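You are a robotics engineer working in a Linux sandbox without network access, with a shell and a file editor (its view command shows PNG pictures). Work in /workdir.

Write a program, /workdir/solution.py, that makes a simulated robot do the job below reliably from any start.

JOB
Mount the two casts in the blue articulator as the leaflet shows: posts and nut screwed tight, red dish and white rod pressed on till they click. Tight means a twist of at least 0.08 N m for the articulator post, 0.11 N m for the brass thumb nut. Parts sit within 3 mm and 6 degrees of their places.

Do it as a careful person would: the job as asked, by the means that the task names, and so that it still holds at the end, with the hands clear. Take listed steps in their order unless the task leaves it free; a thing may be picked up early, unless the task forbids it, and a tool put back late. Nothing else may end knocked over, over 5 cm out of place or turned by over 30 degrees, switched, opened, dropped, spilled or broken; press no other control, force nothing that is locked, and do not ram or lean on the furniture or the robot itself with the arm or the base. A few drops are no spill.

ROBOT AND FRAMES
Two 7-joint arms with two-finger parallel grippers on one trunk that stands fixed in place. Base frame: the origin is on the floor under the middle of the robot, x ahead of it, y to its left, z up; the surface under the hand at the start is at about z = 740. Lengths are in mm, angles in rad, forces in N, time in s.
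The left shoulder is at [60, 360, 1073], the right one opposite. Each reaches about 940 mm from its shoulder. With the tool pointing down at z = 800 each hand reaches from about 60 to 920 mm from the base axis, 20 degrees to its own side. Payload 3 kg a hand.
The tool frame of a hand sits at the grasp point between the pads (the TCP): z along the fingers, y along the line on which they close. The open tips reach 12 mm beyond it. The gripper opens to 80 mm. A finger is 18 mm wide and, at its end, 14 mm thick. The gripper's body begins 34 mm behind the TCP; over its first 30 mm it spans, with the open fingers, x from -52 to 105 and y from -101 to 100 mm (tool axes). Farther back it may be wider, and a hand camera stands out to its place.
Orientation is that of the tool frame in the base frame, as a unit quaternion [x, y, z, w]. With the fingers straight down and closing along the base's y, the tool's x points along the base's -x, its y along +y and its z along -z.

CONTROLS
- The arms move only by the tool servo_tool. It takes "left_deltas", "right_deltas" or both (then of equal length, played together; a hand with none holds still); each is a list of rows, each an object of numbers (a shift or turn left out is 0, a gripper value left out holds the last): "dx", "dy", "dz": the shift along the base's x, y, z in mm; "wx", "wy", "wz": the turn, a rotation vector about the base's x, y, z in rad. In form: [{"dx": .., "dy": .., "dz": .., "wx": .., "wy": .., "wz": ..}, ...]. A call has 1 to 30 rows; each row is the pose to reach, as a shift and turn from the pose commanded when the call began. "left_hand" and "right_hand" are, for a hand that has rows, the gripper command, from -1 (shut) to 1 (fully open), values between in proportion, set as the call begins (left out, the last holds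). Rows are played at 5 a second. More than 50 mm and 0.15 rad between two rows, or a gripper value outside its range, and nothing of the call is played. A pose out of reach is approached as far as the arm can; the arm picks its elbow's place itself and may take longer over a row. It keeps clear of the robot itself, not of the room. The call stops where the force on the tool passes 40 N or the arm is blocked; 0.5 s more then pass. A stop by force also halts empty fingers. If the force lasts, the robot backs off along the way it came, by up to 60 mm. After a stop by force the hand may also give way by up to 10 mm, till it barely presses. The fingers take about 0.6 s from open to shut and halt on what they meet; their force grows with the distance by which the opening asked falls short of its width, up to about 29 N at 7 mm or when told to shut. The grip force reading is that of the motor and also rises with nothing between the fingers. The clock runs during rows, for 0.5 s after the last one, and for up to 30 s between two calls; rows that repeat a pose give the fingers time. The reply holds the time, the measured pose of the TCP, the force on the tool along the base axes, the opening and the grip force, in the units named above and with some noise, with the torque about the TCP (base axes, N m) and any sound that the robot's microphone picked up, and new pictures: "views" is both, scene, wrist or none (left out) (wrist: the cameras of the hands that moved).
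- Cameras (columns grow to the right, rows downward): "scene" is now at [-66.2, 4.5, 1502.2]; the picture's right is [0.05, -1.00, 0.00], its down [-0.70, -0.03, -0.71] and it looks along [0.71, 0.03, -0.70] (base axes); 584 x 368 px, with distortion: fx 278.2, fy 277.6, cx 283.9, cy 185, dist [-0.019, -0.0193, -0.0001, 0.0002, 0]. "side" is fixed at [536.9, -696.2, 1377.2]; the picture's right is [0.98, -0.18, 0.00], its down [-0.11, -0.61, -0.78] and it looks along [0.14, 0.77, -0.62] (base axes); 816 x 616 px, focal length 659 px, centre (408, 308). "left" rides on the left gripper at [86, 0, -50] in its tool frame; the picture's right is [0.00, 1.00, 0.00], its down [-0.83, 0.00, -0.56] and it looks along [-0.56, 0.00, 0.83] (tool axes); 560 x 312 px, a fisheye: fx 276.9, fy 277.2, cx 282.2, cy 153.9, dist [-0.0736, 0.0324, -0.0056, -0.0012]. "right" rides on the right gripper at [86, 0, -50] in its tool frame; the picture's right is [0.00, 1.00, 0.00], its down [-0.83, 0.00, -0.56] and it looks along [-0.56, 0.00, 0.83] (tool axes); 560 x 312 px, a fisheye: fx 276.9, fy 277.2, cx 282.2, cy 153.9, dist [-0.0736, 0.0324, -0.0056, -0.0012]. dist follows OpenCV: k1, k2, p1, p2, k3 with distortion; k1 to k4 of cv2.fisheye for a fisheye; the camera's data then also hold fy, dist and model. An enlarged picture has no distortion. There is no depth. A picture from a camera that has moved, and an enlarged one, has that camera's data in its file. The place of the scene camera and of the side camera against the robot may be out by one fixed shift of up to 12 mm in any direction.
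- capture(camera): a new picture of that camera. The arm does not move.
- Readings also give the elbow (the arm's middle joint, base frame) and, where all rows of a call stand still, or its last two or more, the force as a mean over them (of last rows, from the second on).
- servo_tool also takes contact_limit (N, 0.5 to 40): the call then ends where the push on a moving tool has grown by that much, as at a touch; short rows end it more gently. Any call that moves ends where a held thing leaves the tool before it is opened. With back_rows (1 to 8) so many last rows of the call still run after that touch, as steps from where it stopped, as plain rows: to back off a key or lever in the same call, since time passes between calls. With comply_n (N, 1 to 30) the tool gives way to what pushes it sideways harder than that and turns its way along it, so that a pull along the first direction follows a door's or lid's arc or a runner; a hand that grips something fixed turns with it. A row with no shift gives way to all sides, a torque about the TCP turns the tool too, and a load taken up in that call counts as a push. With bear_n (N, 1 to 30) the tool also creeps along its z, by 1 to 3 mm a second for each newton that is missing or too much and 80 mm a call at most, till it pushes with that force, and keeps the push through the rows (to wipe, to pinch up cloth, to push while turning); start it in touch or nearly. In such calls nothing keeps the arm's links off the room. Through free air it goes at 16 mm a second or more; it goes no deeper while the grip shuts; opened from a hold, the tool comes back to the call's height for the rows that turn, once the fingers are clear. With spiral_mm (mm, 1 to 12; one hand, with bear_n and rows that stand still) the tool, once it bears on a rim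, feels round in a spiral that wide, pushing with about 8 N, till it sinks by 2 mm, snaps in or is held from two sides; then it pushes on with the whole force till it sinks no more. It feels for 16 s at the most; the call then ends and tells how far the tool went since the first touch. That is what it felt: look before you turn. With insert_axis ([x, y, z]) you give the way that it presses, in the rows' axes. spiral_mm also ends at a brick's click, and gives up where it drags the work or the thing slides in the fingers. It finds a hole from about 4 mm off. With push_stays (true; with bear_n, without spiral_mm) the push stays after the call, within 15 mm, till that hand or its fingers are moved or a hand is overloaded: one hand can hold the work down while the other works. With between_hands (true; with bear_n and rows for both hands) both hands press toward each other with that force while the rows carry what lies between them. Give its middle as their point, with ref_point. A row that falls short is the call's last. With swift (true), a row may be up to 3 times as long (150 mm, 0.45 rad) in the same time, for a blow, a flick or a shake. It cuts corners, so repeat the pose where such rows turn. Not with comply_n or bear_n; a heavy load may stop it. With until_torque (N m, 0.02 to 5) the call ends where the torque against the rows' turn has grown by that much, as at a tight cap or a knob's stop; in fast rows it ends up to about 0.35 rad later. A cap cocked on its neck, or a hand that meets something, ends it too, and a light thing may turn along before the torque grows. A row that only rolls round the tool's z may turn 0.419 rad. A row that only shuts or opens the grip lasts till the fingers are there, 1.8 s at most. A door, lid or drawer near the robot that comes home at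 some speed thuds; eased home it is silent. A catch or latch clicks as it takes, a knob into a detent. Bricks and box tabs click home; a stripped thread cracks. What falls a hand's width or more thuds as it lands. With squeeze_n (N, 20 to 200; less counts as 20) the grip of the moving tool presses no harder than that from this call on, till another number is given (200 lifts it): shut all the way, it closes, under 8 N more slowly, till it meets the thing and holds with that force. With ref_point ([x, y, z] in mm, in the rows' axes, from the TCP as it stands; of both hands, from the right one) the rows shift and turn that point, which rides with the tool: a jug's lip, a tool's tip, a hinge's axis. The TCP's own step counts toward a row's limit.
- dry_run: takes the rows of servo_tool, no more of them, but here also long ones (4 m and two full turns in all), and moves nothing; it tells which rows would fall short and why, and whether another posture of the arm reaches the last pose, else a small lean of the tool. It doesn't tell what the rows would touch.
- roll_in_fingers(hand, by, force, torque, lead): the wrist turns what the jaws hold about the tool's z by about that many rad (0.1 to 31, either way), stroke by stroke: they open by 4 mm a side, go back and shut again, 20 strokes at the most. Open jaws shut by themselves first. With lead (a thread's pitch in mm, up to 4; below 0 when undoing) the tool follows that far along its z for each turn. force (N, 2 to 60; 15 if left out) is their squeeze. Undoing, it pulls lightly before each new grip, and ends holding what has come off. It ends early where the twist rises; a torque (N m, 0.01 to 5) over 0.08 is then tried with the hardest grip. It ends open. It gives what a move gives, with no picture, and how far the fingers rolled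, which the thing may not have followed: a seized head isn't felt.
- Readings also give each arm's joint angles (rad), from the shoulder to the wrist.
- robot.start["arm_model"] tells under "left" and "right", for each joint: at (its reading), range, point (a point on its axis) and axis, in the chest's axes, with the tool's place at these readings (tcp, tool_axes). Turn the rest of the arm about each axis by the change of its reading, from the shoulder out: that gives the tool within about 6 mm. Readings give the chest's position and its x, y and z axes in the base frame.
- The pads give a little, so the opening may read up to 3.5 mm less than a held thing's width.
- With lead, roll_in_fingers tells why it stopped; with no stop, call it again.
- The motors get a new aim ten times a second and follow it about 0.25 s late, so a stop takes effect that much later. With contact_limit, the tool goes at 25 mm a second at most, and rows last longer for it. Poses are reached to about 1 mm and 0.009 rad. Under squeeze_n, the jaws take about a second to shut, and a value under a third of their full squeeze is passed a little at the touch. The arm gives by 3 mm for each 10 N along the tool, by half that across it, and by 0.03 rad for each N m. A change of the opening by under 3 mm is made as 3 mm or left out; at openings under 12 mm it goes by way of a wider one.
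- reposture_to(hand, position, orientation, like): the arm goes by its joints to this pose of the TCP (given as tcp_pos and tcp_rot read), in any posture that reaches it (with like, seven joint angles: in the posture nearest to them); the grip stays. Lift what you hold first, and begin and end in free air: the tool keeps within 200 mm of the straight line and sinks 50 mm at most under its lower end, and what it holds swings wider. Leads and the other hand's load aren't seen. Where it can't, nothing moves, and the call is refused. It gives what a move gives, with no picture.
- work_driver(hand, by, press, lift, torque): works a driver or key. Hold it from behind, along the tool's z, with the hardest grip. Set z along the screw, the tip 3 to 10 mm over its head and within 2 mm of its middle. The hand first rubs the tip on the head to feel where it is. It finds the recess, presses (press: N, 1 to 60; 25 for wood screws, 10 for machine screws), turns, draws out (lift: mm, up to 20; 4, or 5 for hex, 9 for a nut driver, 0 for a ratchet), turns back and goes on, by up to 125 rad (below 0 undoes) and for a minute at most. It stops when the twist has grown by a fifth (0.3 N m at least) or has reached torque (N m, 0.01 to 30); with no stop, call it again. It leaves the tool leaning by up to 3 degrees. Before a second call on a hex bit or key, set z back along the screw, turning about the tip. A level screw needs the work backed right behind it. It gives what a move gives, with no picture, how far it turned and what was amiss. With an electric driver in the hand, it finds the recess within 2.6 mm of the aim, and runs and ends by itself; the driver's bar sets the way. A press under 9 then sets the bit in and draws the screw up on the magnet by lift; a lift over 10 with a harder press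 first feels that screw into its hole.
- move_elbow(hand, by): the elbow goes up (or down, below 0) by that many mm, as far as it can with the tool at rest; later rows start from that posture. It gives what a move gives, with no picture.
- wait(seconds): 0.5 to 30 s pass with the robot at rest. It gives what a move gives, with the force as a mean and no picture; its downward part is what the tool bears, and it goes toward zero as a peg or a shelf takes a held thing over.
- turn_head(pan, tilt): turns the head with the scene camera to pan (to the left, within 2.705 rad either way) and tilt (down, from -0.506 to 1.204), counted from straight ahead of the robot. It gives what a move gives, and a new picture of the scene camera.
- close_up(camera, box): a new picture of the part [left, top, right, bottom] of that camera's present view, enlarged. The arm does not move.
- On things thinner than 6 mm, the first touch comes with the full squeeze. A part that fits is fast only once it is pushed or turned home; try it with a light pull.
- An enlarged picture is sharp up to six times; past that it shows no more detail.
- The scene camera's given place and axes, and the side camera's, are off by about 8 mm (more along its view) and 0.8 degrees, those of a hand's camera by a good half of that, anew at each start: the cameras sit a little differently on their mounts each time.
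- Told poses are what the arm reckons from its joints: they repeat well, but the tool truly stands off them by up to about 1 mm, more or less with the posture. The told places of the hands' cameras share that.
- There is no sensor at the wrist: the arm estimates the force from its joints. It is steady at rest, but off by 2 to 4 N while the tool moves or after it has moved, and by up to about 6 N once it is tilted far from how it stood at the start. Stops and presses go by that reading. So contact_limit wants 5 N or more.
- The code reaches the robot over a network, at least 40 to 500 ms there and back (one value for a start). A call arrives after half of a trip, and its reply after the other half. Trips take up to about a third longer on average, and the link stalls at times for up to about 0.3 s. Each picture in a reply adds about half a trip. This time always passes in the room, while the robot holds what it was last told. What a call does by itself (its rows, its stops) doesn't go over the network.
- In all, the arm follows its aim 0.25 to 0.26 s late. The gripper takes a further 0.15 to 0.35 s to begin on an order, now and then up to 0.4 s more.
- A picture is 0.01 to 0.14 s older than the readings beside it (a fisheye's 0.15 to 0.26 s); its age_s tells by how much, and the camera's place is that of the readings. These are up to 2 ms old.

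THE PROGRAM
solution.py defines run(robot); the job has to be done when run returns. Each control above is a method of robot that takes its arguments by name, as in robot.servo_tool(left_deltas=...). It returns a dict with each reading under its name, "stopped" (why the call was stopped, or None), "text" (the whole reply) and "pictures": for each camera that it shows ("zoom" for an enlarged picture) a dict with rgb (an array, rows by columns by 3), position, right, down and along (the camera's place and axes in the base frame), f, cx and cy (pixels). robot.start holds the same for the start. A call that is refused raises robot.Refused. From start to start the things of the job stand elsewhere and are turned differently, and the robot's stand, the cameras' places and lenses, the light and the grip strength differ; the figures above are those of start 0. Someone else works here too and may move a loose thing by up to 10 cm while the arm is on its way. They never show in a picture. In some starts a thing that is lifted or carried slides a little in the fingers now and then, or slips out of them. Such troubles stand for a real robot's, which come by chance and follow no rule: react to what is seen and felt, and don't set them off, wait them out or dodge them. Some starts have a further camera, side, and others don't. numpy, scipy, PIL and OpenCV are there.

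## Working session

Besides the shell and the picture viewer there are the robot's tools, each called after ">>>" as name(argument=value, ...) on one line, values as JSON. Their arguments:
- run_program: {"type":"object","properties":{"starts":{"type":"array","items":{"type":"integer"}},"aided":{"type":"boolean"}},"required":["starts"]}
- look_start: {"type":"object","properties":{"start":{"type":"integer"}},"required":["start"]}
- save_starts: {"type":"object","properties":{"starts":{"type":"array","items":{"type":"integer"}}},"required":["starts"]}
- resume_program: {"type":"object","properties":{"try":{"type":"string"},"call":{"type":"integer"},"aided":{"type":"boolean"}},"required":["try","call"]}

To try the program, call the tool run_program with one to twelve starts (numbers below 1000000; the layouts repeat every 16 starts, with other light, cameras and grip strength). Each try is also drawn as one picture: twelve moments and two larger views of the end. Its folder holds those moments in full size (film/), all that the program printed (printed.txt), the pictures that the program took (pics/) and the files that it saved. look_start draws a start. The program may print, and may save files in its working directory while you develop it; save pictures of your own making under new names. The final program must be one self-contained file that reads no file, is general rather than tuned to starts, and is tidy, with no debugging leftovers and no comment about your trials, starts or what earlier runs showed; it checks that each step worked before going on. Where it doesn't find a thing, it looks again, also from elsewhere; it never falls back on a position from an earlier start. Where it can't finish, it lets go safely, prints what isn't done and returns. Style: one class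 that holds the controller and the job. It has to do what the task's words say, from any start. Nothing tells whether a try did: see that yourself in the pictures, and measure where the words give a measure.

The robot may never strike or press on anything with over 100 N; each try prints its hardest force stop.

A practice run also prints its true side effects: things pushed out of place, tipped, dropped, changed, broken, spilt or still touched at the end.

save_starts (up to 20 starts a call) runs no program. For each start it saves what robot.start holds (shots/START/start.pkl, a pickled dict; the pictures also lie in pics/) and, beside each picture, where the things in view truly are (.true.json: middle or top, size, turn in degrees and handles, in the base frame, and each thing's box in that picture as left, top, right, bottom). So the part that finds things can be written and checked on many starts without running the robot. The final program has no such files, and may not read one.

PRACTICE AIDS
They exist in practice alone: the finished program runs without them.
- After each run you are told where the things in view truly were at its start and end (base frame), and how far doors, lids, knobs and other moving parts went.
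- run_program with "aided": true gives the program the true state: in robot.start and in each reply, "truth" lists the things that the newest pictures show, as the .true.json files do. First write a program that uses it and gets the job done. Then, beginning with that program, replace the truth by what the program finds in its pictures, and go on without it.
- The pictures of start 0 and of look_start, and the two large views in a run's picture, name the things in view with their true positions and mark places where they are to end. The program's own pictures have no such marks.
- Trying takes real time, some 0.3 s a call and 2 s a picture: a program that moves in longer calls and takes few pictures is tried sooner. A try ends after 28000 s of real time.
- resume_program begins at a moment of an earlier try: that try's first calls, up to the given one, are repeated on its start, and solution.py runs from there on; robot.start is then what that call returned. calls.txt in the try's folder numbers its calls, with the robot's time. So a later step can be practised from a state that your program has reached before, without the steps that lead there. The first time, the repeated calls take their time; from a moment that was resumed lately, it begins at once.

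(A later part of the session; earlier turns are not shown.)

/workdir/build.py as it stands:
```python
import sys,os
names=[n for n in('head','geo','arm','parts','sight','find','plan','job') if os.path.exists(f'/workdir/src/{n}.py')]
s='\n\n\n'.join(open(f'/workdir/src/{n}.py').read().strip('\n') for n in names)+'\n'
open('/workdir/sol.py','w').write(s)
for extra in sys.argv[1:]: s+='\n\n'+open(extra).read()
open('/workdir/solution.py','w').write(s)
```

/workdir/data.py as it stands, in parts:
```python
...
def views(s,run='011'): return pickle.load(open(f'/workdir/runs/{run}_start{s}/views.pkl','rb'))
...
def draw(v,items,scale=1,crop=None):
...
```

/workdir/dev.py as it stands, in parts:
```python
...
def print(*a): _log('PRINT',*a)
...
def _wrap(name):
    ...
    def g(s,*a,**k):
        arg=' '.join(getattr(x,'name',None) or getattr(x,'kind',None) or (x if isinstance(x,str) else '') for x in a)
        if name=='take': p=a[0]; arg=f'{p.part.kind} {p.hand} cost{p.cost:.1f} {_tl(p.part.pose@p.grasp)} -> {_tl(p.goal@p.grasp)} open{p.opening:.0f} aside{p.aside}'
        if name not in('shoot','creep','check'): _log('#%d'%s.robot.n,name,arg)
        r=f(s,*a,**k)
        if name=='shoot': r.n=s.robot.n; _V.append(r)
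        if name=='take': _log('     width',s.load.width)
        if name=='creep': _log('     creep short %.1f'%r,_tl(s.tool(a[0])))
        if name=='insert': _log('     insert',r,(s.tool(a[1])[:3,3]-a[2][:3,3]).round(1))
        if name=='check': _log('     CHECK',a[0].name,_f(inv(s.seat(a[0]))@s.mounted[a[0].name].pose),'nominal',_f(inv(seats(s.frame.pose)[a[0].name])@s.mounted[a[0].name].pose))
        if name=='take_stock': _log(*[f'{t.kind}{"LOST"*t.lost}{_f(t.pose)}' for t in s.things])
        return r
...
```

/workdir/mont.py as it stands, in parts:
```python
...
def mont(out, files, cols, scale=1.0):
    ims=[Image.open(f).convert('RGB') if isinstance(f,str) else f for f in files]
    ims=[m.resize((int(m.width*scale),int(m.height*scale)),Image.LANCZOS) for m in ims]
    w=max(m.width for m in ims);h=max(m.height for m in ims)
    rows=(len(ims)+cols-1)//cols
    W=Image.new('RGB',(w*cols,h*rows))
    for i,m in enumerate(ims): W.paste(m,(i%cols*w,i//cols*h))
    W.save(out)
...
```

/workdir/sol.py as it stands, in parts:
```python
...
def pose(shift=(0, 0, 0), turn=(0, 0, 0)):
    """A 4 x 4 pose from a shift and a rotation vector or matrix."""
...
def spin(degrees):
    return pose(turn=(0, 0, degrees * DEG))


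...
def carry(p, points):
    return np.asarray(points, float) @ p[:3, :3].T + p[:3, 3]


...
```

```bash
cd /workdir && cat src/geo.py; cat data.py mont.py top.py
```

```text
# ---------------------------------------------------------------- poses

def pose(shift=(0, 0, 0), turn=(0, 0, 0)):
    """A 4 x 4 pose from a shift and a rotation vector or matrix."""
    out = np.eye(4)
    turn = np.asarray(turn, float)
    out[:3, :3] = turn if turn.ndim == 2 else Rotation.from_rotvec(turn).as_matrix()
    out[:3, 3] = shift
    return out


def spin(degrees):
    return pose(turn=(0, 0, degrees * DEG))


def pitch(degrees):
    return pose(turn=(0, degrees * DEG, 0))


def inv(p):
    return pose(-p[:3, :3].T @ p[:3, 3], p[:3, :3].T)


def carry(p, points):
    return np.asarray(points, float) @ p[:3, :3].T + p[:3, 3]


def rotvec(p):
    return Rotation.from_matrix(p[:3, :3]).as_rotvec()


def unit(v):
    return v / np.maximum(np.linalg.norm(v, axis=-1, keepdims=True), 1e-9)


def norm(v):
    return float(np.linalg.norm(v))


def dot(a, b):
    return (a * b).sum(-1)


def heading(p):
    return np.arctan2(p[1, 0] - p[0, 1], p[0, 0] + p[1, 1]) / DEG


def lean(p):
    return np.arccos(np.clip(p[2, 2], -1, 1)) / DEG


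def wrap(degrees, period=360):
    return (degrees + period / 2) % period - period / 2


def nudge(p, step, about=None):
    """The pose shifted by step[:3] and turned by step[3:] (outer axes) about a point."""
    about = p[:3, 3] if about is None else np.asarray(about, float)
    turn = step[3:] if len(step) > 3 else (0, 0, 0)
    return pose(about + step[:3], turn) @ pose(-about) @ p


def swing(a, b):
    """The shortest rotation vector that takes direction a to direction b."""
    axis = np.cross(a, b)
    return unit(axis) * np.arctan2(norm(axis), np.dot(a, b))


# ---------------------------------------------------------------- shapes

HOLLOWS = ("hole", "pit")

# Per colour: the mean and spread of (log red / green, log blue / green), their correlation, and the range of brightness.
COLOURS = {
    "none": (0, 0, 9, 9, 0, 0, 300),
    "steel": (0, 0, 9, 9, 0, 0, 300),
    "black": (0.03, -0.04, 0.075, 0.1, -0.7, 0, 85),
    "white": (0.03, -0.03, 0.035, 0.05, -0.6, 130, 300),
    "blue": (-0.44, 0.37, 0.17, 0.14, -0.9, 0, 300),
    "red": (0.85, -0.04, 0.17, 0.08, 0, 0, 300),
    "orange": (0.44, -0.69, 0.055, 0.1, -0.5, 90, 300),
    "yellow": (0.07, -0.35, 0.025, 0.06, -0.3, 70, 300),
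    "green": (-0.15, -0.09, 0.04, 0.035, 0, 60, 300),
    "purple": (0.33, 0.54, 0.09, 0.12, 0.3, 0, 300),
    "brass": (0.24, -0.73, 0.08, 0.13, -0.75, 30, 170),
    "wood": (0.19, -0.31, 0.045, 0.07, -0.8, 50, 300),
    "grey": (-0.07, 0.05, 0.04, 0.04, -0.6, 60, 220),
}
STEEL = list(COLOURS).index("steel")


def level(outline, z):
    return np.c_[outline, np.full(len(outline), float(z))]


def prism(outline, low, high):
    return np.array([level(outline, low), level(outline, high)])


def lathe(profile, x=0.0, y=0.0, sides=36):
    """A round solid from (radius, height) pairs, from the bottom up."""
    angle = np.arange(sides) * 2 * np.pi / sides
    ring = np.c_[np.cos(angle), np.sin(angle)]
    return np.array([level(ring * r + (x, y), z) for r, z in profile])


def rounded(corners, radii, steps=5):
    """An anticlockwise polygon with its corners rounded."""
    corners = np.asarray(corners, float)
    out = []
    for i, r in enumerate(np.broadcast_to(radii, len(corners))):
        here = corners[i]
        if r == 0:
            out.append(here)
            continue
        a, b = unit(corners[i - 1] - here), unit(corners[(i + 1) % len(corners)] - here)
        half = np.arccos(a @ b) / 2
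        centre = here + unit(a + b) * r / np.sin(half)
        first = here + a * r / np.tan(half) - centre
        for t in np.arctan2(first[1], first[0]) + np.linspace(0, np.pi - 2 * half, steps):
            out.append(centre + r * np.array([np.cos(t), np.sin(t)]))
    return np.array(out)


def oblong(length, width, radius=0.0, x=0.0, y=0.0):
    half = np.array([(1, -1), (1, 1), (-1, 1), (-1, -1)]) * (length / 2, width / 2)
    return rounded(half + (x, y), radius)


def mirrored(half):
    """A whole outline from its half with y <= 0, listed from the front to the back."""
    half = np.asarray(half, float)
    return np.r_[half, [p * (1, -1) for p in half[::-1] if p[1] != 0]]


def edge_samples(rings, hollow, spacing):
    """Points along the edges of a solid: place, direction and the normals of both faces."""
    after = np.roll(rings, -1, axis=1)
    side = unit(np.cross(after[1:] - rings[:-1], rings[1:] - after[:-1]))
    cap = np.broadcast_to(UP, (1,) + rings.shape[1:])
    faces = np.r_[-cap, side, cap]
    below, above = faces[:-1].copy(), faces[1:].copy()
    if hollow:
        below[1:], above[:-1], side = -below[1:], -above[:-1], -side
        if hollow == "pit":
            below[0] = UP
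    start = np.r_[rings, rings[:-1]].reshape(-1, 3)
    end = np.r_[after, rings[1:]].reshape(-1, 3)
    one = np.r_[below, side].reshape(-1, 3)
    two = np.r_[above, np.roll(side, 1, axis=1)].reshape(-1, 3)
    length = np.linalg.norm(end - start, axis=1)
    count = np.ceil(length / spacing - 0.013).astype(int)
    edge = np.repeat(np.arange(len(count)), count)
    part = (np.arange(len(edge)) - np.repeat(np.cumsum(count) - count, count) + 0.5) / count[edge]
    place = start[edge] + (end - start)[edge] * part[:, None]
    return place, unit(end - start)[edge], one[edge], two[edge], (length / np.maximum(count, 1))[edge]


def thinned(points, spacing):
    return points[np.unique(np.rint(points / spacing), axis=0, return_index=True)[1]]


def build(solids, spacing=1.5, cell=0.5):
    """A model from (rings, colour) pairs: samples of its edges and its skin, and cells that hold its colours."""
    columns = zip(*(edge_samples(rings, role in HOLLOWS and role, spacing) for rings, role in solids))
    place, along, one, two, length = map(np.concatenate, columns)
    corners = np.concatenate([rings.reshape(-1, 3) for rings, _ in solids])
    low, high = corners.min(0), corners.max(0)
    origin = low - 2 * cell
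    cells = np.zeros(np.ceil((high - origin) / cell).astype(int)[::-1] + 3, np.uint8)
    for rings, role in solids:
        heights = rings[:, 0, 2]
        for k, layer in enumerate(cells):
            z = origin[2] + k * cell
            if heights[0] - 1e-6 <= z <= heights[-1] + 1e-6:
                i = min(np.searchsorted(heights, z, "right"), len(heights) - 1)
                mix = (z - heights[i - 1]) / max(heights[i] - heights[i - 1], 1e-9)
                ring = (rings[i - 1] * (1 - mix) + rings[i] * mix - origin)[:, :2] / cell
                paint = 0 if role in HOLLOWS else list(COLOURS).index(role)
                cv2.fillPoly(layer, [np.rint(ring * 16).astype(np.int32)], paint, shift=4)
    skin = np.argwhere((cells > 0) & ~ndimage.binary_erosion(cells > 0))[:, ::-1] * cell + origin
    skin = thinned(skin, spacing)
    model = Record(place=place, along=along, one=one, two=two, length=length, outward=unit(one + two),
                   low=low, high=high, middle=(low + high) / 2, radius=norm(high - low) / 2,
                   cells=cells, origin=origin, cell=cell, skin=skin)
    model.colour = paint_at(model, place - 0.9 * model.outward)
    model.tinted = skin[paint_at(model, skin) > STEEL]
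    model.coarse = thinned(skin, 3)
    return model


def paint_at(model, points):
    index = np.clip(np.rint((points - model.origin) / model.cell).astype(int), 0, np.array(model.cells.shape[::-1]) - 1)
    return model.cells[index[..., 2], index[..., 1], index[..., 0]]


def shadowed(model, points, eye):
    """Which points (in the model's axes) the model hides from the eye."""
    ray = unit(eye - points)
    slope = np.where(np.abs(ray) < 1e-6, 1e-6, ray)
    a, b = (model.low - points) / slope, (model.high - points) / slope
    enter = np.maximum(np.minimum(a, b).max(1), 0.8)
    leave = np.minimum(np.maximum(a, b).min(1), np.linalg.norm(eye - points, axis=1))
    hit = leave > enter
    steps = enter[hit, None] + (leave - enter)[hit, None] * np.linspace(0, 1, 24) ** 1.5
    hit[hit] = paint_at(model, points[hit, None] + ray[hit, None] * steps[..., None]).any(axis=1)
    return hit


def visible_edges(model, eye, others=(), every=1):
    """Indices of the edge samples that an eye (in the model's axes) sees, and which of them are outlines."""
    ray = unit(eye - model.place)
    a, b = dot(model.one, ray), dot(model.two, ray)
    outline = a * b < 0
    crease = (a > 0.08) & (b > 0.08) & (dot(model.one, model.two) < 0.8)
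    index = np.flatnonzero(outline | crease)[::every]
    lifted = model.place[index] + model.outward[index]
    seen = (paint_at(model, lifted) == 0) & ~shadowed(model, lifted, eye)
    for other, into in others:
        seen[seen] = ~shadowed(other, carry(into, lifted[seen]), carry(into, eye))
    return index[seen], outline[index[seen]]
import pickle,glob,sys,time
from sol import *
from mont import mont
from PIL import Image
STARTS=[0,1,2,4,5,7,8,10,12,13,14,15]
NAMES={'blue articulator frame':'frame','black mounting plate':'black plate','yellow lower cast':'lower cast','purple bite record':'bite record','green upper cast':'upper cast','orange mounting plate':'orange plate','blue articulator bow':'bow','guide pin':'guide pin','articulator post':'post','red guide dish':'dish','brass thumb nut':'nut','white rest rod':'rod'}
def views(s,run='011'): return pickle.load(open(f'/workdir/runs/{run}_start{s}/views.pkl','rb'))
def truths(T):
    out=[]
    for t in T:
        if t['name'] in NAMES:
            k=NAMES[t['name']]; m=MODELS[k]; c=(m.low+m.high)/2
            if k=='frame': c=np.array([0,0,15.])
            out.append((k,pose(t['centre'])@spin(t['yaw']+90)@pose(-c),t))
    return out
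def draw(v,items,scale=1,crop=None):
    im=cv2.resize(v.rgb,None,fx=scale,fy=scale,interpolation=cv2.INTER_CUBIC)
    for k,T in items:
        m=MODELS[k]; idx,o=visible_edges(m,carry(inv(T),eye_pose(v)[:3,3]))[:2]
        u,_=project(v,carry(T,m.place[idx]))
        for p,q in zip(u,o):
            if abs(p).max()<2000: cv2.circle(im,tuple(np.rint(((p+.5)*scale-.5)*16).astype(int)),10,(255,0,255) if q else (0,255,0),-1,cv2.LINE_AA,4)
    if crop is not None:
        c=project(v,crop[0])[0]*scale; r=crop[1]*scale; im=cv2.getRectSubPix(im,(int(2*r),int(2*r)),tuple(map(float,c)))
    return Image.fromarray(im)
def calibrated(s):
    V=views(s); cal=pickle.load(open('/workdir/cal.pkl','rb'))
    for h in SIDES:
        L=V[h]['finger'][0].lens; L.mount,L.gain,_=cal[s,h]
    V['all']=[v for h in SIDES for v in V[h]['survey']+V[h]['frame']]
    for v in V['all']+[V['scene']]: v.carried=[]
    return V
import sys
from PIL import Image
def mont(out, files, cols, scale=1.0):
    ims=[Image.open(f).convert('RGB') if isinstance(f,str) else f for f in files]
    ims=[m.resize((int(m.width*scale),int(m.height*scale)),Image.LANCZOS) for m in ims]
    w=max(m.width for m in ims);h=max(m.height for m in ims)
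    rows=(len(ims)+cols-1)//cols
    W=Image.new('RGB',(w*cols,h*rows))
    for i,m in enumerate(ims): W.paste(m,(i%cols*w,i//cols*h))
    W.save(out)
if __name__=='__main__':
    mont(sys.argv[1],sys.argv[4:],int(sys.argv[2]),float(sys.argv[3]))
from data import *
COL={1:(170,170,170),2:(20,20,20),3:(255,255,255),4:(30,70,160),5:(200,30,30),6:(240,140,40),7:(220,210,120),8:(130,190,150),9:(140,60,180),10:(150,120,40),11:(200,170,110),12:(130,145,160)}
def top(things,cl,centre,half=220,k=1.5,tools=()):
    n=int(2*half*k); im=np.full((n,n,3),(170,120,70),np.uint8); P=[];C=[]
    f=lambda p:np.rint(np.c_[half-(p[:,1]-centre[1]),half-(p[:,0]-centre[0])]*k).astype(int)
    for u in f(cl): cv2.circle(im,tuple(u),3,(0,150,150),-1)
    for t in things: m=MODELS[t.kind]; P.append(carry(t.pose,m.skin)); C.append(paint_at(m,m.skin))
    P=np.concatenate(P); C=np.concatenate(C); o=np.argsort(P[:,2])
    for u,c,z in zip(f(P[o]),C[o],P[o,2]): cv2.circle(im,tuple(u),4 if c>10 else 2,COL[c],-1)
    for T,w in tools:
        for b in hand_boxes(w)[[0,3,6,9,10]]:
            b=b.copy(); b[0,2]=b[1,2]-30; cv2.polylines(im,[cv2.convexHull(f(carry(T,b[CORNERS,np.arange(3)])))],True,(255,0,255))
    return Image.fromarray(im)
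```

```bash
cd /workdir && sed -i 's/"LOST"\*t.lost/"LOST"*bool(t.lost)/' dev.py && python build.py dev.py && echo ok
```

```text
ok
```

>>> run_program(starts=[11])

```text
start 11: the program ran to its end; ended at 638 s after 212 calls; force stops 0; side effects: none; picture: runs/014_start11/film.png
truly, at the start (base frame, mm): blue articulator frame middle [750.0, 130.0, 755.0], turned -90.0 degrees; black mounting plate middle [675.0, 270.0, 754.0], turned -92.0 degrees; yellow lower cast middle [678.0, 357.0, 769.0], turned -92.0 degrees; purple bite record middle [663.0, 453.0, 753.0], turned 99.0 degrees; green upper cast middle [782.0, 446.0, 769.0], turned -92.0 degrees; orange mounting plate middle [776.0, 350.0, 765.0], turned -92.0 degrees; blue articulator bow middle [700.0, -160.0, 765.0], turned -90.0 degrees; guide pin middle [728.0, -53.0, 819.0], turned -90.0 degrees; articulator post middle [700.0, -5.0, 800.0], turned -90.0 degrees; articulator post middle [762.0, -5.0, 800.0], turned -90.0 degrees; red guide dish middle [773.0, 266.0, 754.0], turned -92.0 degrees; brass thumb nut middle [650.0, 4.0, 755.0], turned 103.0 degrees; white rest rod middle [645.0, -70.0, 770.0], turned -90.0 degrees; address label middle [659.0, -330.0, 815.0], turned -90.0 degrees; wooden parts board middle [700.0, -105.0, 765.0], turned -90.0 degrees; label feeder middle [691.0, -330.0, 777.0], turned -90.0 degrees
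truly, at the end (base frame, mm): blue articulator frame middle [692.0, 131.0, 755.0], turned -90.0 degrees; black mounting plate middle [658.0, 192.0, 757.0], turned 125.0 degrees; yellow lower cast middle [678.0, 357.0, 769.0], turned -92.0 degrees; purple bite record middle [663.0, 453.0, 753.0], turned 99.0 degrees; green upper cast middle [782.0, 446.0, 769.0], turned -92.0 degrees; orange mounting plate middle [776.0, 350.0, 765.0], turned -92.0 degrees; blue articulator bow middle [700.0, -160.0, 765.0], turned -90.0 degrees; guide pin middle [728.0, -53.0, 819.0], turned -90.0 degrees; articulator post middle [762.0, 186.0, 811.0], turned -28.0 degrees; articulator post middle [762.0, 76.0, 810.0], turned 1.0 degrees; red guide dish middle [773.0, 266.0, 754.0], turned -92.0 degrees; brass thumb nut middle [650.0, 4.0, 755.0], turned 103.0 degrees; white rest rod middle [645.0, -70.0, 770.0], turned -90.0 degrees; folded teal t-shirt middle [694.0, 632.0, 792.0], turned -90.0 degrees; folded teal t-shirt middle [695.0, 633.0, 771.0], turned -89.0 degrees; address label middle [659.0, -330.0, 815.0], turned -90.0 degrees
   335 PRINT right post: couldn't line the right post up with its place
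   557 PRINT black plate: couldn't line the black plate up with its place
   605 PRINT black plate: the black plate slipped out of the fingers
   624 PRINT black plate: found no way to take it
   624 PRINT black plate: found no way to take it
   624 PRINT black plate: found no way to take it
   624 PRINT black plate: found no way to take it
   638 PRINT Not done: black plate, red dish, lower cast, bite record, upper cast, orange plate, bow, nut, white rod, guide pin
```

```bash
cd /workdir && cut -c1-230 runs/014_start11/log.txt
```

```text
     0 #2 survey 
    65 #47 take_stock  
    65 frame(749.3 130.5 740.0|y0.1 l0.0) bow(705.7 -159.5 748.0|y0.1 l0.0) orange plate(776.1 351.5 748.0|y177.9 l0.0) bite record(652.7 452.6 748.0|y-170.5 l0.0) dish(773.2 267.3 748.0|y0.0 l0.0) lower cast(681.3 358.3 748.0|y-2
    65 #47 draw_frame_near 
   101      fit measure frame 2 0.54/0.50 (750.1 130.7 740.7|y-0.1 l0.1) d [0.8 0.2 0.7]
   101      fit measure frame 1 0.52/0.46 (750.0 130.8 740.8|y-0.0 l0.2) d [-0.1  0.1  0.1]
   101 #52 take frame left cost3.1 (682.1 130.8 772.3|y-90 t0.0) -> (622.1 130.8 772.3|y-90 t0.0) open22 aside0
   107      creep short -0.3 (682.0 130.9 772.0|y-90 t0.3)
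   109      width 7.6
   123      fit follow_frame frame 2 0.55/0.52 (691.8 131.2 740.3|y-0.3 l0.1) d [-0.3 -0.2  1.3]
   123 #62 place left post
   137      fit measure post 2 0.49/0.46 (700.4 -4.0 749.8|y7.2 l0.1) d [ 0.8 -0.   1.8]
   137      fit measure post 1 0.52/0.48 (700.0 -3.6 749.3|y7.2 l0.2) d [-0.4  0.5 -0.5]
   137 #67 take post left cost3.0 (700.4 -4.0 826.0|y150 t0.0) -> (762.1 185.8 836.3|y-150 t0.0) open37 aside0
   144      creep short -0.4 (700.3 -4.0 825.6|y150 t0.3)
   145      width 19.3
   151      held 0.67 [-0.9 -0.7 -0.7] [-0.7  0.4  0.1]
   151      fit follow_frame frame 1 0.50/0.41 (692.5 130.4 740.3|y0.0 l0.0) d [ 0.8 -0.8 -0. ]
   151      fit follow_frame frame 3 0.49/0.46 (692.1 131.1 740.2|y-0.4 l0.1) d [-0.4  0.6 -0.1]
   151 #73 insert left post left 
   153    #76 servo {'contact_limit': 7.0} [764.1 185.1 847.1] F [-0.  2.  1.] w 19.3 | stopped in row 5 (left hand): the force on the tool changed by as much as was asked; the commanded pose now lies on the row's line, as far alo
   155      creep short 13.9 (764.1 185.1 847.1|y-151 t1.0)
   155    #77 servo {'bear_n': 9, 'spiral_mm': 4, 'insert_axis': [0, 0, -1]} [762.1 185.8 839.1] F [-2.  2.  0.] w 19.3 | the left tool went since the first touch: [-1.8, 0.6, -0.2] / stopped in row 3 (left hand): it sank and bear
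   161    #78 servo {'contact_limit': 5.5} [762.  185.8 839.1] F [-0.  2.  0.] w 19.3 | stopped in row 4 (left hand): the force on the tool changed by as much as was asked; the commanded pose now lies on the row's line, as far alo
   163      creep short 5.8 (762.0 185.8 839.1|y-150 t0.3)
   163      insert True [-1.5  0.4  3.8]
   172      fit follow_frame frame 2 0.53/0.48 (691.6 132.4 740.3|y-0.8 l0.1) d [-0.6  1.3  0.1]
   172      fit check post 2 0.59/0.51 (762.2 186.5 763.3|y59.7 l0.1) d [ 0.1 -0.5  1.1]
   172      CHECK left post (-0.2 0.1 5.0|y0.0 l0.1) nominal (-0.2 0.1 5.0|y0.0 l0.1)
   172 #83 screw left post
   179      creep short -0.4 (762.1 186.0 837.9|y-59 t0.3)
   179    #86 roll_ {'by': 25, 'force': 20, 'torque': 0.13, 'lead': 1} [761.9 186.3 834.6] F [0. 1. 1.] w 31.3 | fingers rolled: 18.675 / strokes: 7
   242    #87 roll_ {'by': 25, 'force': 20, 'torque': 0.13, 'lead': 1} [761.9 186.5 834.7] F [-0.  1. -0.] w 31.3 | fingers rolled: 0.035 / strokes: 2 / stopped: the twist at the wrist rose to the torque asked for
   262    #88 roll_ {'by': 25, 'force': 20, 'torque': 0.13, 'lead': 1} [761.9 186.6 834.8] F [-0.  2.  0.] w 31.3 | fingers rolled: 0.035 / strokes: 2 / stopped: the twist at the wrist rose to the torque asked for
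   283      fit follow_frame frame 2 0.53/0.48 (691.4 132.3 740.6|y-0.7 l0.0) d [-0.2 -0.1  0.3]
   283      fit check post 2 0.52/0.46 (762.0 186.5 759.2|y-1.1 l0.1) d [ 0.1 -0.1 -4.4]
   283      CHECK left post (-0.0 0.0 0.6|y0.0 l0.1) nominal (-0.0 0.0 0.6|y0.0 l0.1)
   283 #94 place right post
   291      fit measure post 2 0.53/0.46 (762.2 -4.2 749.3|y0.5 l0.0) d [0.7 0.5 1.3]
   291      fit measure post 1 0.58/0.52 (762.2 -4.3 749.0|y-6.0 l0.1) d [-0.  -0.2 -0.3]
   291 #98 take post left cost4.4 (762.2 -4.2 826.0|y-60 t22.0) -> (760.7 76.5 836.6|y-61 t22.0) open37 aside0
   298      creep short 0.2 (762.5 -4.5 826.4|y-60 t21.8)
   299      width 19.3
   304      held 0.69 [-0.9  0.3 -1.4] [ 0.2 -0.1 -0.1]
   304      fit follow_frame frame 1 0.00/0.00 (691.4 132.3 740.6|y-0.7 l0.0) d [0. 0. 0.]
   311      fit follow_frame frame 2 0.46/0.42 (691.2 132.0 740.1|y-0.2 l0.0) d [-0.1 -0.3 -0.5]
   316      held 0.69 [ 0.2 -0.  -0.1] [ 0.   0.1 -0. ]
   316      fit follow_frame frame 1 0.00/0.00 (691.2 132.0 740.1|y-0.2 l0.0) d [0. 0. 0.]
   323      fit follow_frame frame 2 0.50/0.45 (691.2 131.8 740.2|y-0.6 l0.1) d [-0.  -0.2  0.2]
   328      held 0.69 [-0.   0.2  0. ] [-0.   0.1 -0. ]
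   328      fit follow_frame frame 1 0.00/0.00 (691.2 131.8 740.2|y-0.6 l0.0) d [0. 0. 0.]
   335      fit follow_frame frame 2 0.52/0.47 (691.6 132.3 740.4|y-0.6 l0.1) d [0.3 0.5 0.2]
   335 PRINT right post: couldn't line the right post up with its place
   335 #120 set_down 
   337      held 0.70 [ 0.3 -0.1  2.3] [-0.4  1.9  0.1]
   339    #124 servo {'contact_limit': 5.5} [550.5  43.  821.4] F [-1.  1. -0.] w 19.3 | stopped in row 9 (left hand): the force on the tool changed by as much as was asked; the commanded pose now lies on the row's line, as far al
   341      creep short 4.1 (550.5 43.0 821.4|y0 t31.8)
   344 #126 place right post
   357      fit measure post 2 0.20/0.11 (564.2 42.2 745.5|y57.9 l10.1) d [ 1.4 -2.6  2.2]
   357      fit measure post 1 0.48/0.39 (561.1 42.5 742.1|y-4.1 l0.4) d [-0.4  0.1 -0.3]
   357 #131 take post left cost3.1 (561.5 42.4 818.0|y180 t10.0) -> (761.0 76.6 836.4|y-151 t10.0) open37 aside0
   363      creep short -0.2 (562.0 42.4 817.9|y180 t9.9)
   365      width 19.3
   370      held 0.59 [-0.9 -0.7 -0.5] [-0.6  0.5 -0.1]
   370      fit follow_frame frame 1 0.45/0.40 (691.6 132.6 740.9|y-0.6 l0.0) d [0.1 0.4 0.5]
   370      fit follow_frame frame 3 0.50/0.45 (691.5 132.3 740.5|y-0.6 l0.0) d [-0.1 -0.3 -0.3]
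   370 #137 insert right post left 
   373    #140 servo {'contact_limit': 7.0} [763.   76.8 839.7] F [-0.  0.  0.] w 19.3 | stopped in row 10 (left hand): the force on the tool changed by as much as was asked; the commanded pose now lies on the row's line, as far a
   376      creep short 5.6 (763.0 76.8 839.7|y-151 t9.3)
   376      insert True [0.4 0.1 3.6]
   384      fit follow_frame frame 2 0.55/0.49 (692.2 131.7 740.7|y-0.1 l0.0) d [ 0.6 -0.7  0.2]
   384      fit check post 2 0.49/0.44 (762.0 76.8 763.3|y30.0 l0.1) d [-0.1  0.3  0.9]
   384      CHECK right post (-0.1 0.3 4.6|y0.0 l0.1) nominal (-0.1 0.3 4.6|y0.0 l0.1)
   384 #145 screw right post
   392      creep short 0.4 (762.4 76.4 838.7|y-67 t0.3)
   392    #148 roll_ {'by': 25, 'force': 20, 'torque': 0.13, 'lead': 1} [762.3  76.  836.1] F [0. 0. 0.] w 31.3 | fingers rolled: 18.326 / strokes: 7
   454    #149 roll_ {'by': 25, 'force': 20, 'torque': 0.13, 'lead': 1} [761.9  76.  836.1] F [-1.  2. -0.] w 31.3 | fingers rolled: 0.471 / strokes: 2 / stopped: the twist at the wrist rose to the torque asked for
   476    #150 roll_ {'by': 25, 'force': 20, 'torque': 0.13, 'lead': 1} [761.9  76.  836. ] F [-0.  1. -1.] w 31.3 | fingers rolled: 0.035 / strokes: 2 / stopped: the twist at the wrist rose to the torque asked for
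   497      fit follow_frame frame 2 0.68/0.64 (692.1 131.8 740.5|y-0.0 l0.0) d [-0.1  0.2 -0.2]
   497      fit check post 2 0.52/0.46 (762.4 76.4 759.3|y-0.1 l0.2) d [ 0.5 -0.7 -3.7]
   497      CHECK right post (0.4 -0.4 0.8|y-0.0 l0.2) nominal (0.4 -0.4 0.8|y-0.0 l0.2)
   497 #156 place black plate
   508      fit measure black plate 2 0.56/0.49 (674.5 270.8 749.1|y177.7 l0.8) d [-0.   0.6  1.1]
   508      fit measure black plate 1 0.59/0.52 (674.5 270.3 748.6|y-2.3 l0.5) d [ 0.  -0.5 -0.4]
   508 #160 take black plate left cost4.3 (674.5 270.8 762.0|y-92 t0.0) -> (698.1 131.8 772.5|y-90 t0.0) open68 aside0
   514      creep short 0.1 (674.1 270.8 762.1|y-93 t0.2)
   515      width 51.1
   521      held 0.46 [-0.6 -0.3 -0.7] [ 0.8  0.1 -0.1]
   521      fit follow_frame frame 1 0.41/0.38 (694.1 128.7 739.6|y0.0 l0.0) d [ 2.  -3.1 -0.9]
   529      fit follow_frame frame 2 0.51/0.47 (692.3 131.3 740.6|y-0.1 l0.0) d [-1.8  2.6  1. ]
   535      held 0.46 [-0.  0. -0.] [-0.1 -0.   0.1]
   535      fit follow_frame frame 1 0.42/0.39 (693.8 128.5 739.9|y-0.1 l0.0) d [ 1.5 -2.8 -0.7]
   543      fit follow_frame frame 2 0.52/0.48 (692.4 131.4 740.3|y0.0 l0.1) d [-1.4  2.9  0.4]
   550      held 0.49 [-0.2  0.   0.1] [-0.1  0.1 -0.1]
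   550      fit follow_frame frame 1 0.41/0.38 (694.0 128.3 739.3|y-0.0 l0.0) d [ 1.6 -3.1 -1. ]
   557      fit follow_frame frame 2 0.47/0.43 (692.5 131.9 740.9|y-0.2 l0.0) d [-1.5  3.6  1.7]
   557 PRINT black plate: couldn't line the black plate up with its place
   557 #182 set_down 
   562      held 0.51 [-0.2 -0.1 -0.3] [ 0.   0.1 -0. ]
   564    #186 servo {'contact_limit': 5.5} [674.8 272.3 762.1] F [ 0. -0.  1.] w 51.1 | stopped in row 10 (left hand): the force on the tool changed by as much as was asked; the commanded pose now lies on the row's line, as far a
   566      creep short 3.3 (674.8 272.3 762.1|y-92 t0.4)
   570 #188 place black plate
   580      fit measure black plate 2 0.58/0.52 (675.5 271.8 748.9|y-2.7 l0.7) d [0.7 0.7 0. ]
   580      fit measure black plate 1 0.60/0.54 (675.6 271.6 748.8|y-2.7 l0.4) d [ 0.1 -0.2 -0.2]
   580 #192 take black plate left cost4.3 (675.5 271.8 762.0|y-93 t0.0) -> (698.5 131.9 772.9|y-90 t0.0) open68 aside0
   586      creep short -0.4 (675.6 271.7 761.6|y-93 t0.3)
   588      width 51.3
   593      held 0.49 [0.7 0.1 4.4] [ 0.  -1.5  0.3]
   593      fit follow_frame frame 1 0.43/0.39 (693.8 128.5 739.7|y0.0 l0.0) d [ 1.3 -3.5 -1.2]
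   601      fit follow_frame frame 2 0.42/0.39 (692.3 130.8 740.0|y0.1 l0.1) d [-1.5  2.4  0.3]
   601    #203 servo {} [692.8 130.5 871.6] F [0. 1. 0.] w 41.2 | heard: thud / stopped in row 19 (left hand): the held thing left the tool; the commanded pose is now the measured one
   605 PRINT black plate: the black plate slipped out of the fingers
   605 #203 place black plate
   605 #203 search black plate
   624 #210 relay black plate black plate
   624 PRINT black plate: found no way to take it
   624 #210 place black plate
   624 #210 relay black plate black plate
   624 PRINT black plate: found no way to take it
   624 #210 place black plate
   624 #210 relay black plate black plate
   624 PRINT black plate: found no way to take it
   624 #210 place black plate
   624 #210 relay black plate black plate
   624 PRINT black plate: found no way to take it
   638 PRINT Not done: black plate, red dish, lower cast, bite record, upper cast, orange plate, bow, nut, white rod, guide pin
   638 real 634 s, cpu 41 s
```

View /workdir/runs/014_start11/film.png

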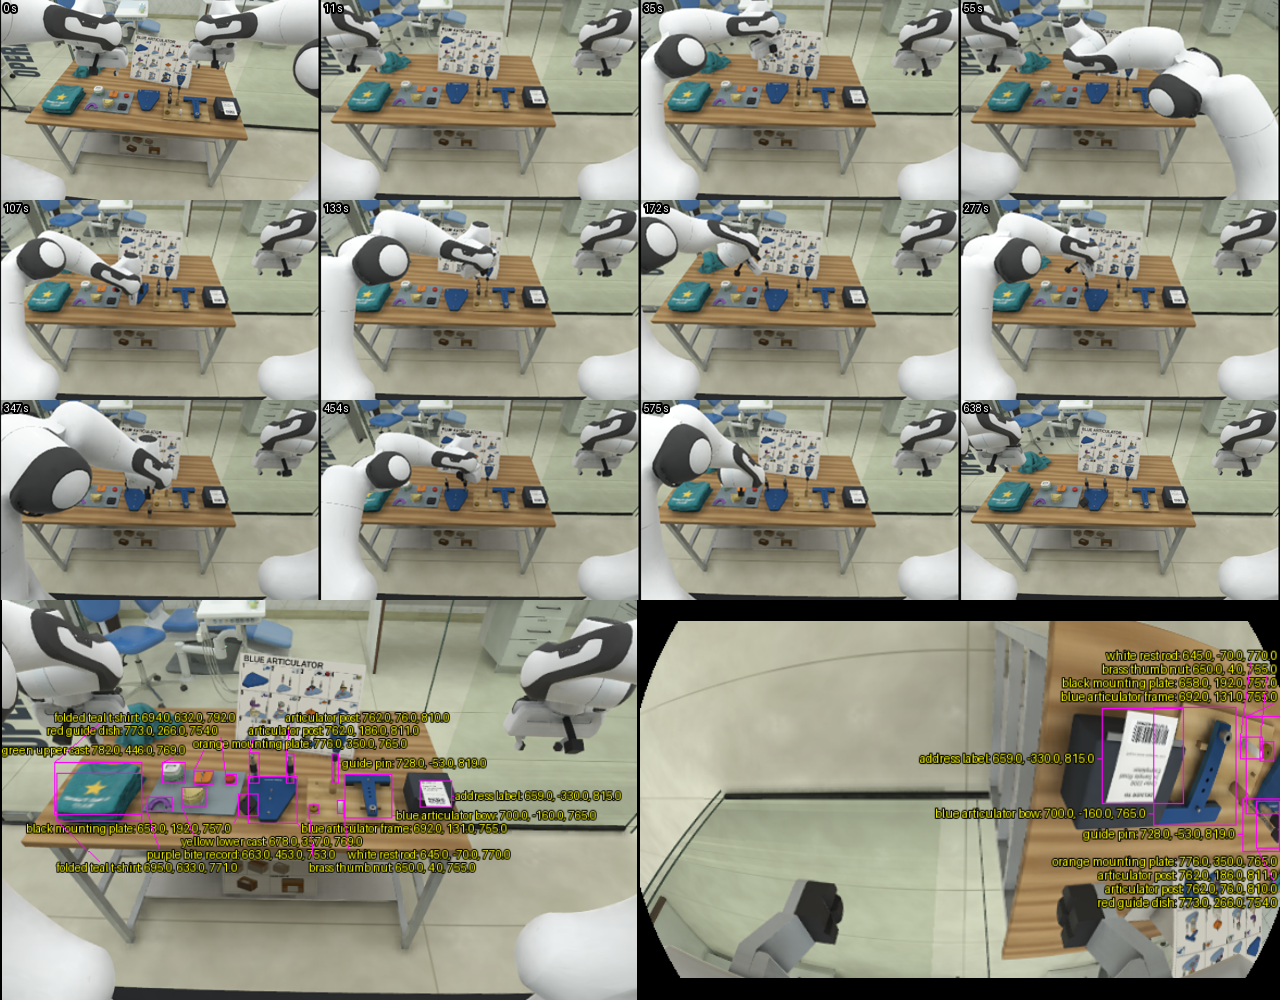

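```bash
cd /workdir && cat > vw.py <<'E'
# python vw.py RUN n1 n2 ... | a-b   : montage of a run's views (call numbers) with the fits drawn
from data import *
from PIL import ImageDraw
import re
def load(run):
    return pickle.load(open(glob.glob(f'/workdir/runs/{run}*/views.pkl')[0] if '_' not in run else f'/workdir/runs/{run}/views.pkl','rb'))
if __name__=='__main__':
    D=load(sys.argv[1]); want=set(); plain='-p' in sys.argv; 
    for a in sys.argv[2:]:
        if a=='-p': continue
        x=list(map(int,a.split('-'))); want|=set(range(x[0],x[-1]+1))
    ims=[]
    for v in D['views']:
        if v.n in want:
            im=draw(v,[] if plain else getattr(v,'drawn',{}).items()); ImageDraw.Draw(im).text((4,4),str(v.n),fill=(255,255,0)); ims.append(im)
    n=len(ims); cols=n if n<=3 else 2 if n==4 else 3 if n<=9 else 4
    mont('/workdir/m.png',ims,cols,min(1,1300/560/cols)); print(n)
E
python vw.py 014 101-105 164-170 207-210
```

```text
6
```

View /workdir/m.png

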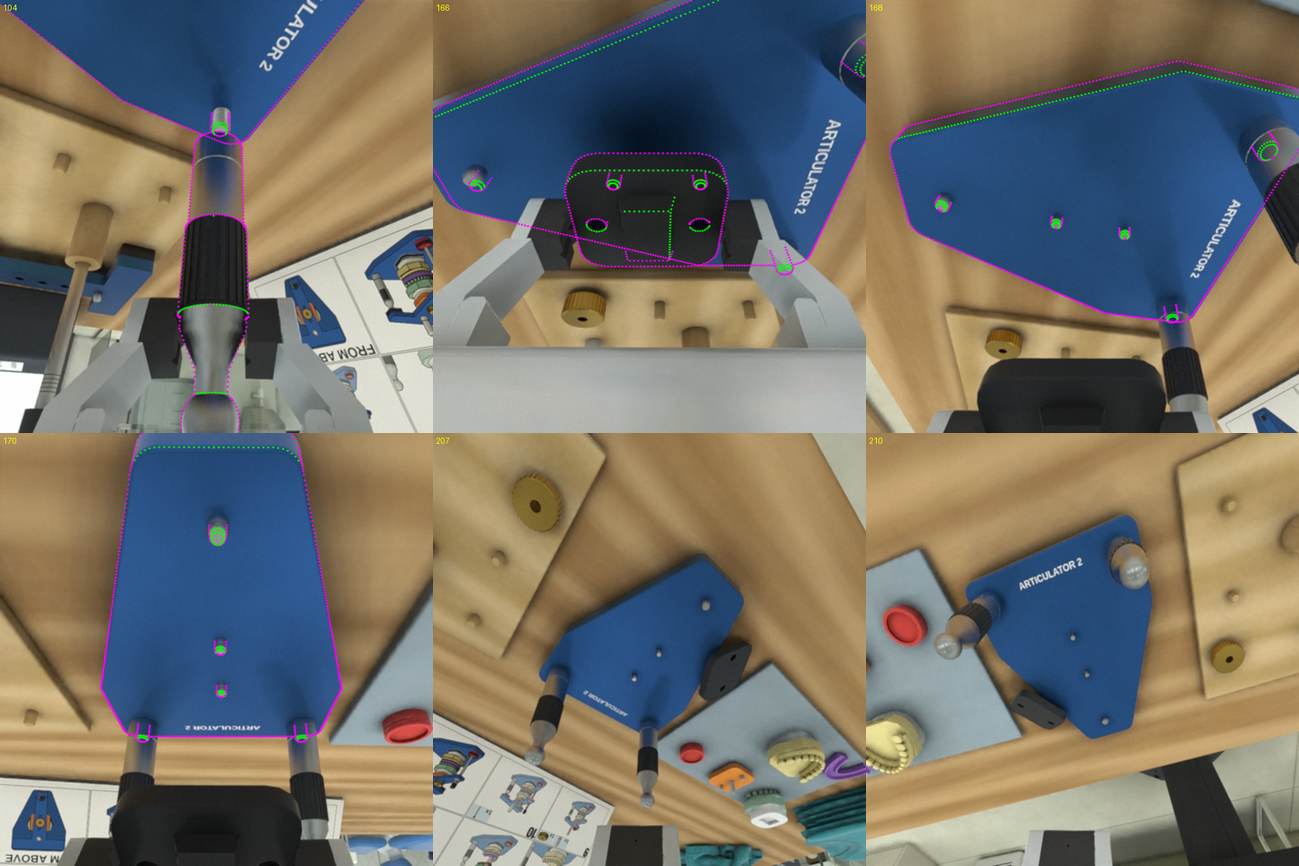

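```bash
cd /workdir && cat > t19.py <<'E'
from vw import *
D=load('014'); V={v.n:v for v in D['views']}
F=pose((692.1,131.6,740.4))@spin(-0.1)
ims=[]
for n,p in ((166,(-40,44,10)),(166,(-68,0,20)),(168,(28,72,10)),(170,(-88,0,10))):
    v=V[n]; c=carry(F,p)
    ims+= [draw(v,[],3,(c,55)),draw(v,[('frame',F)],3,(c,55))]
mont('m.png',ims,4)
E
python t19.py
```

```text
(no output)
```

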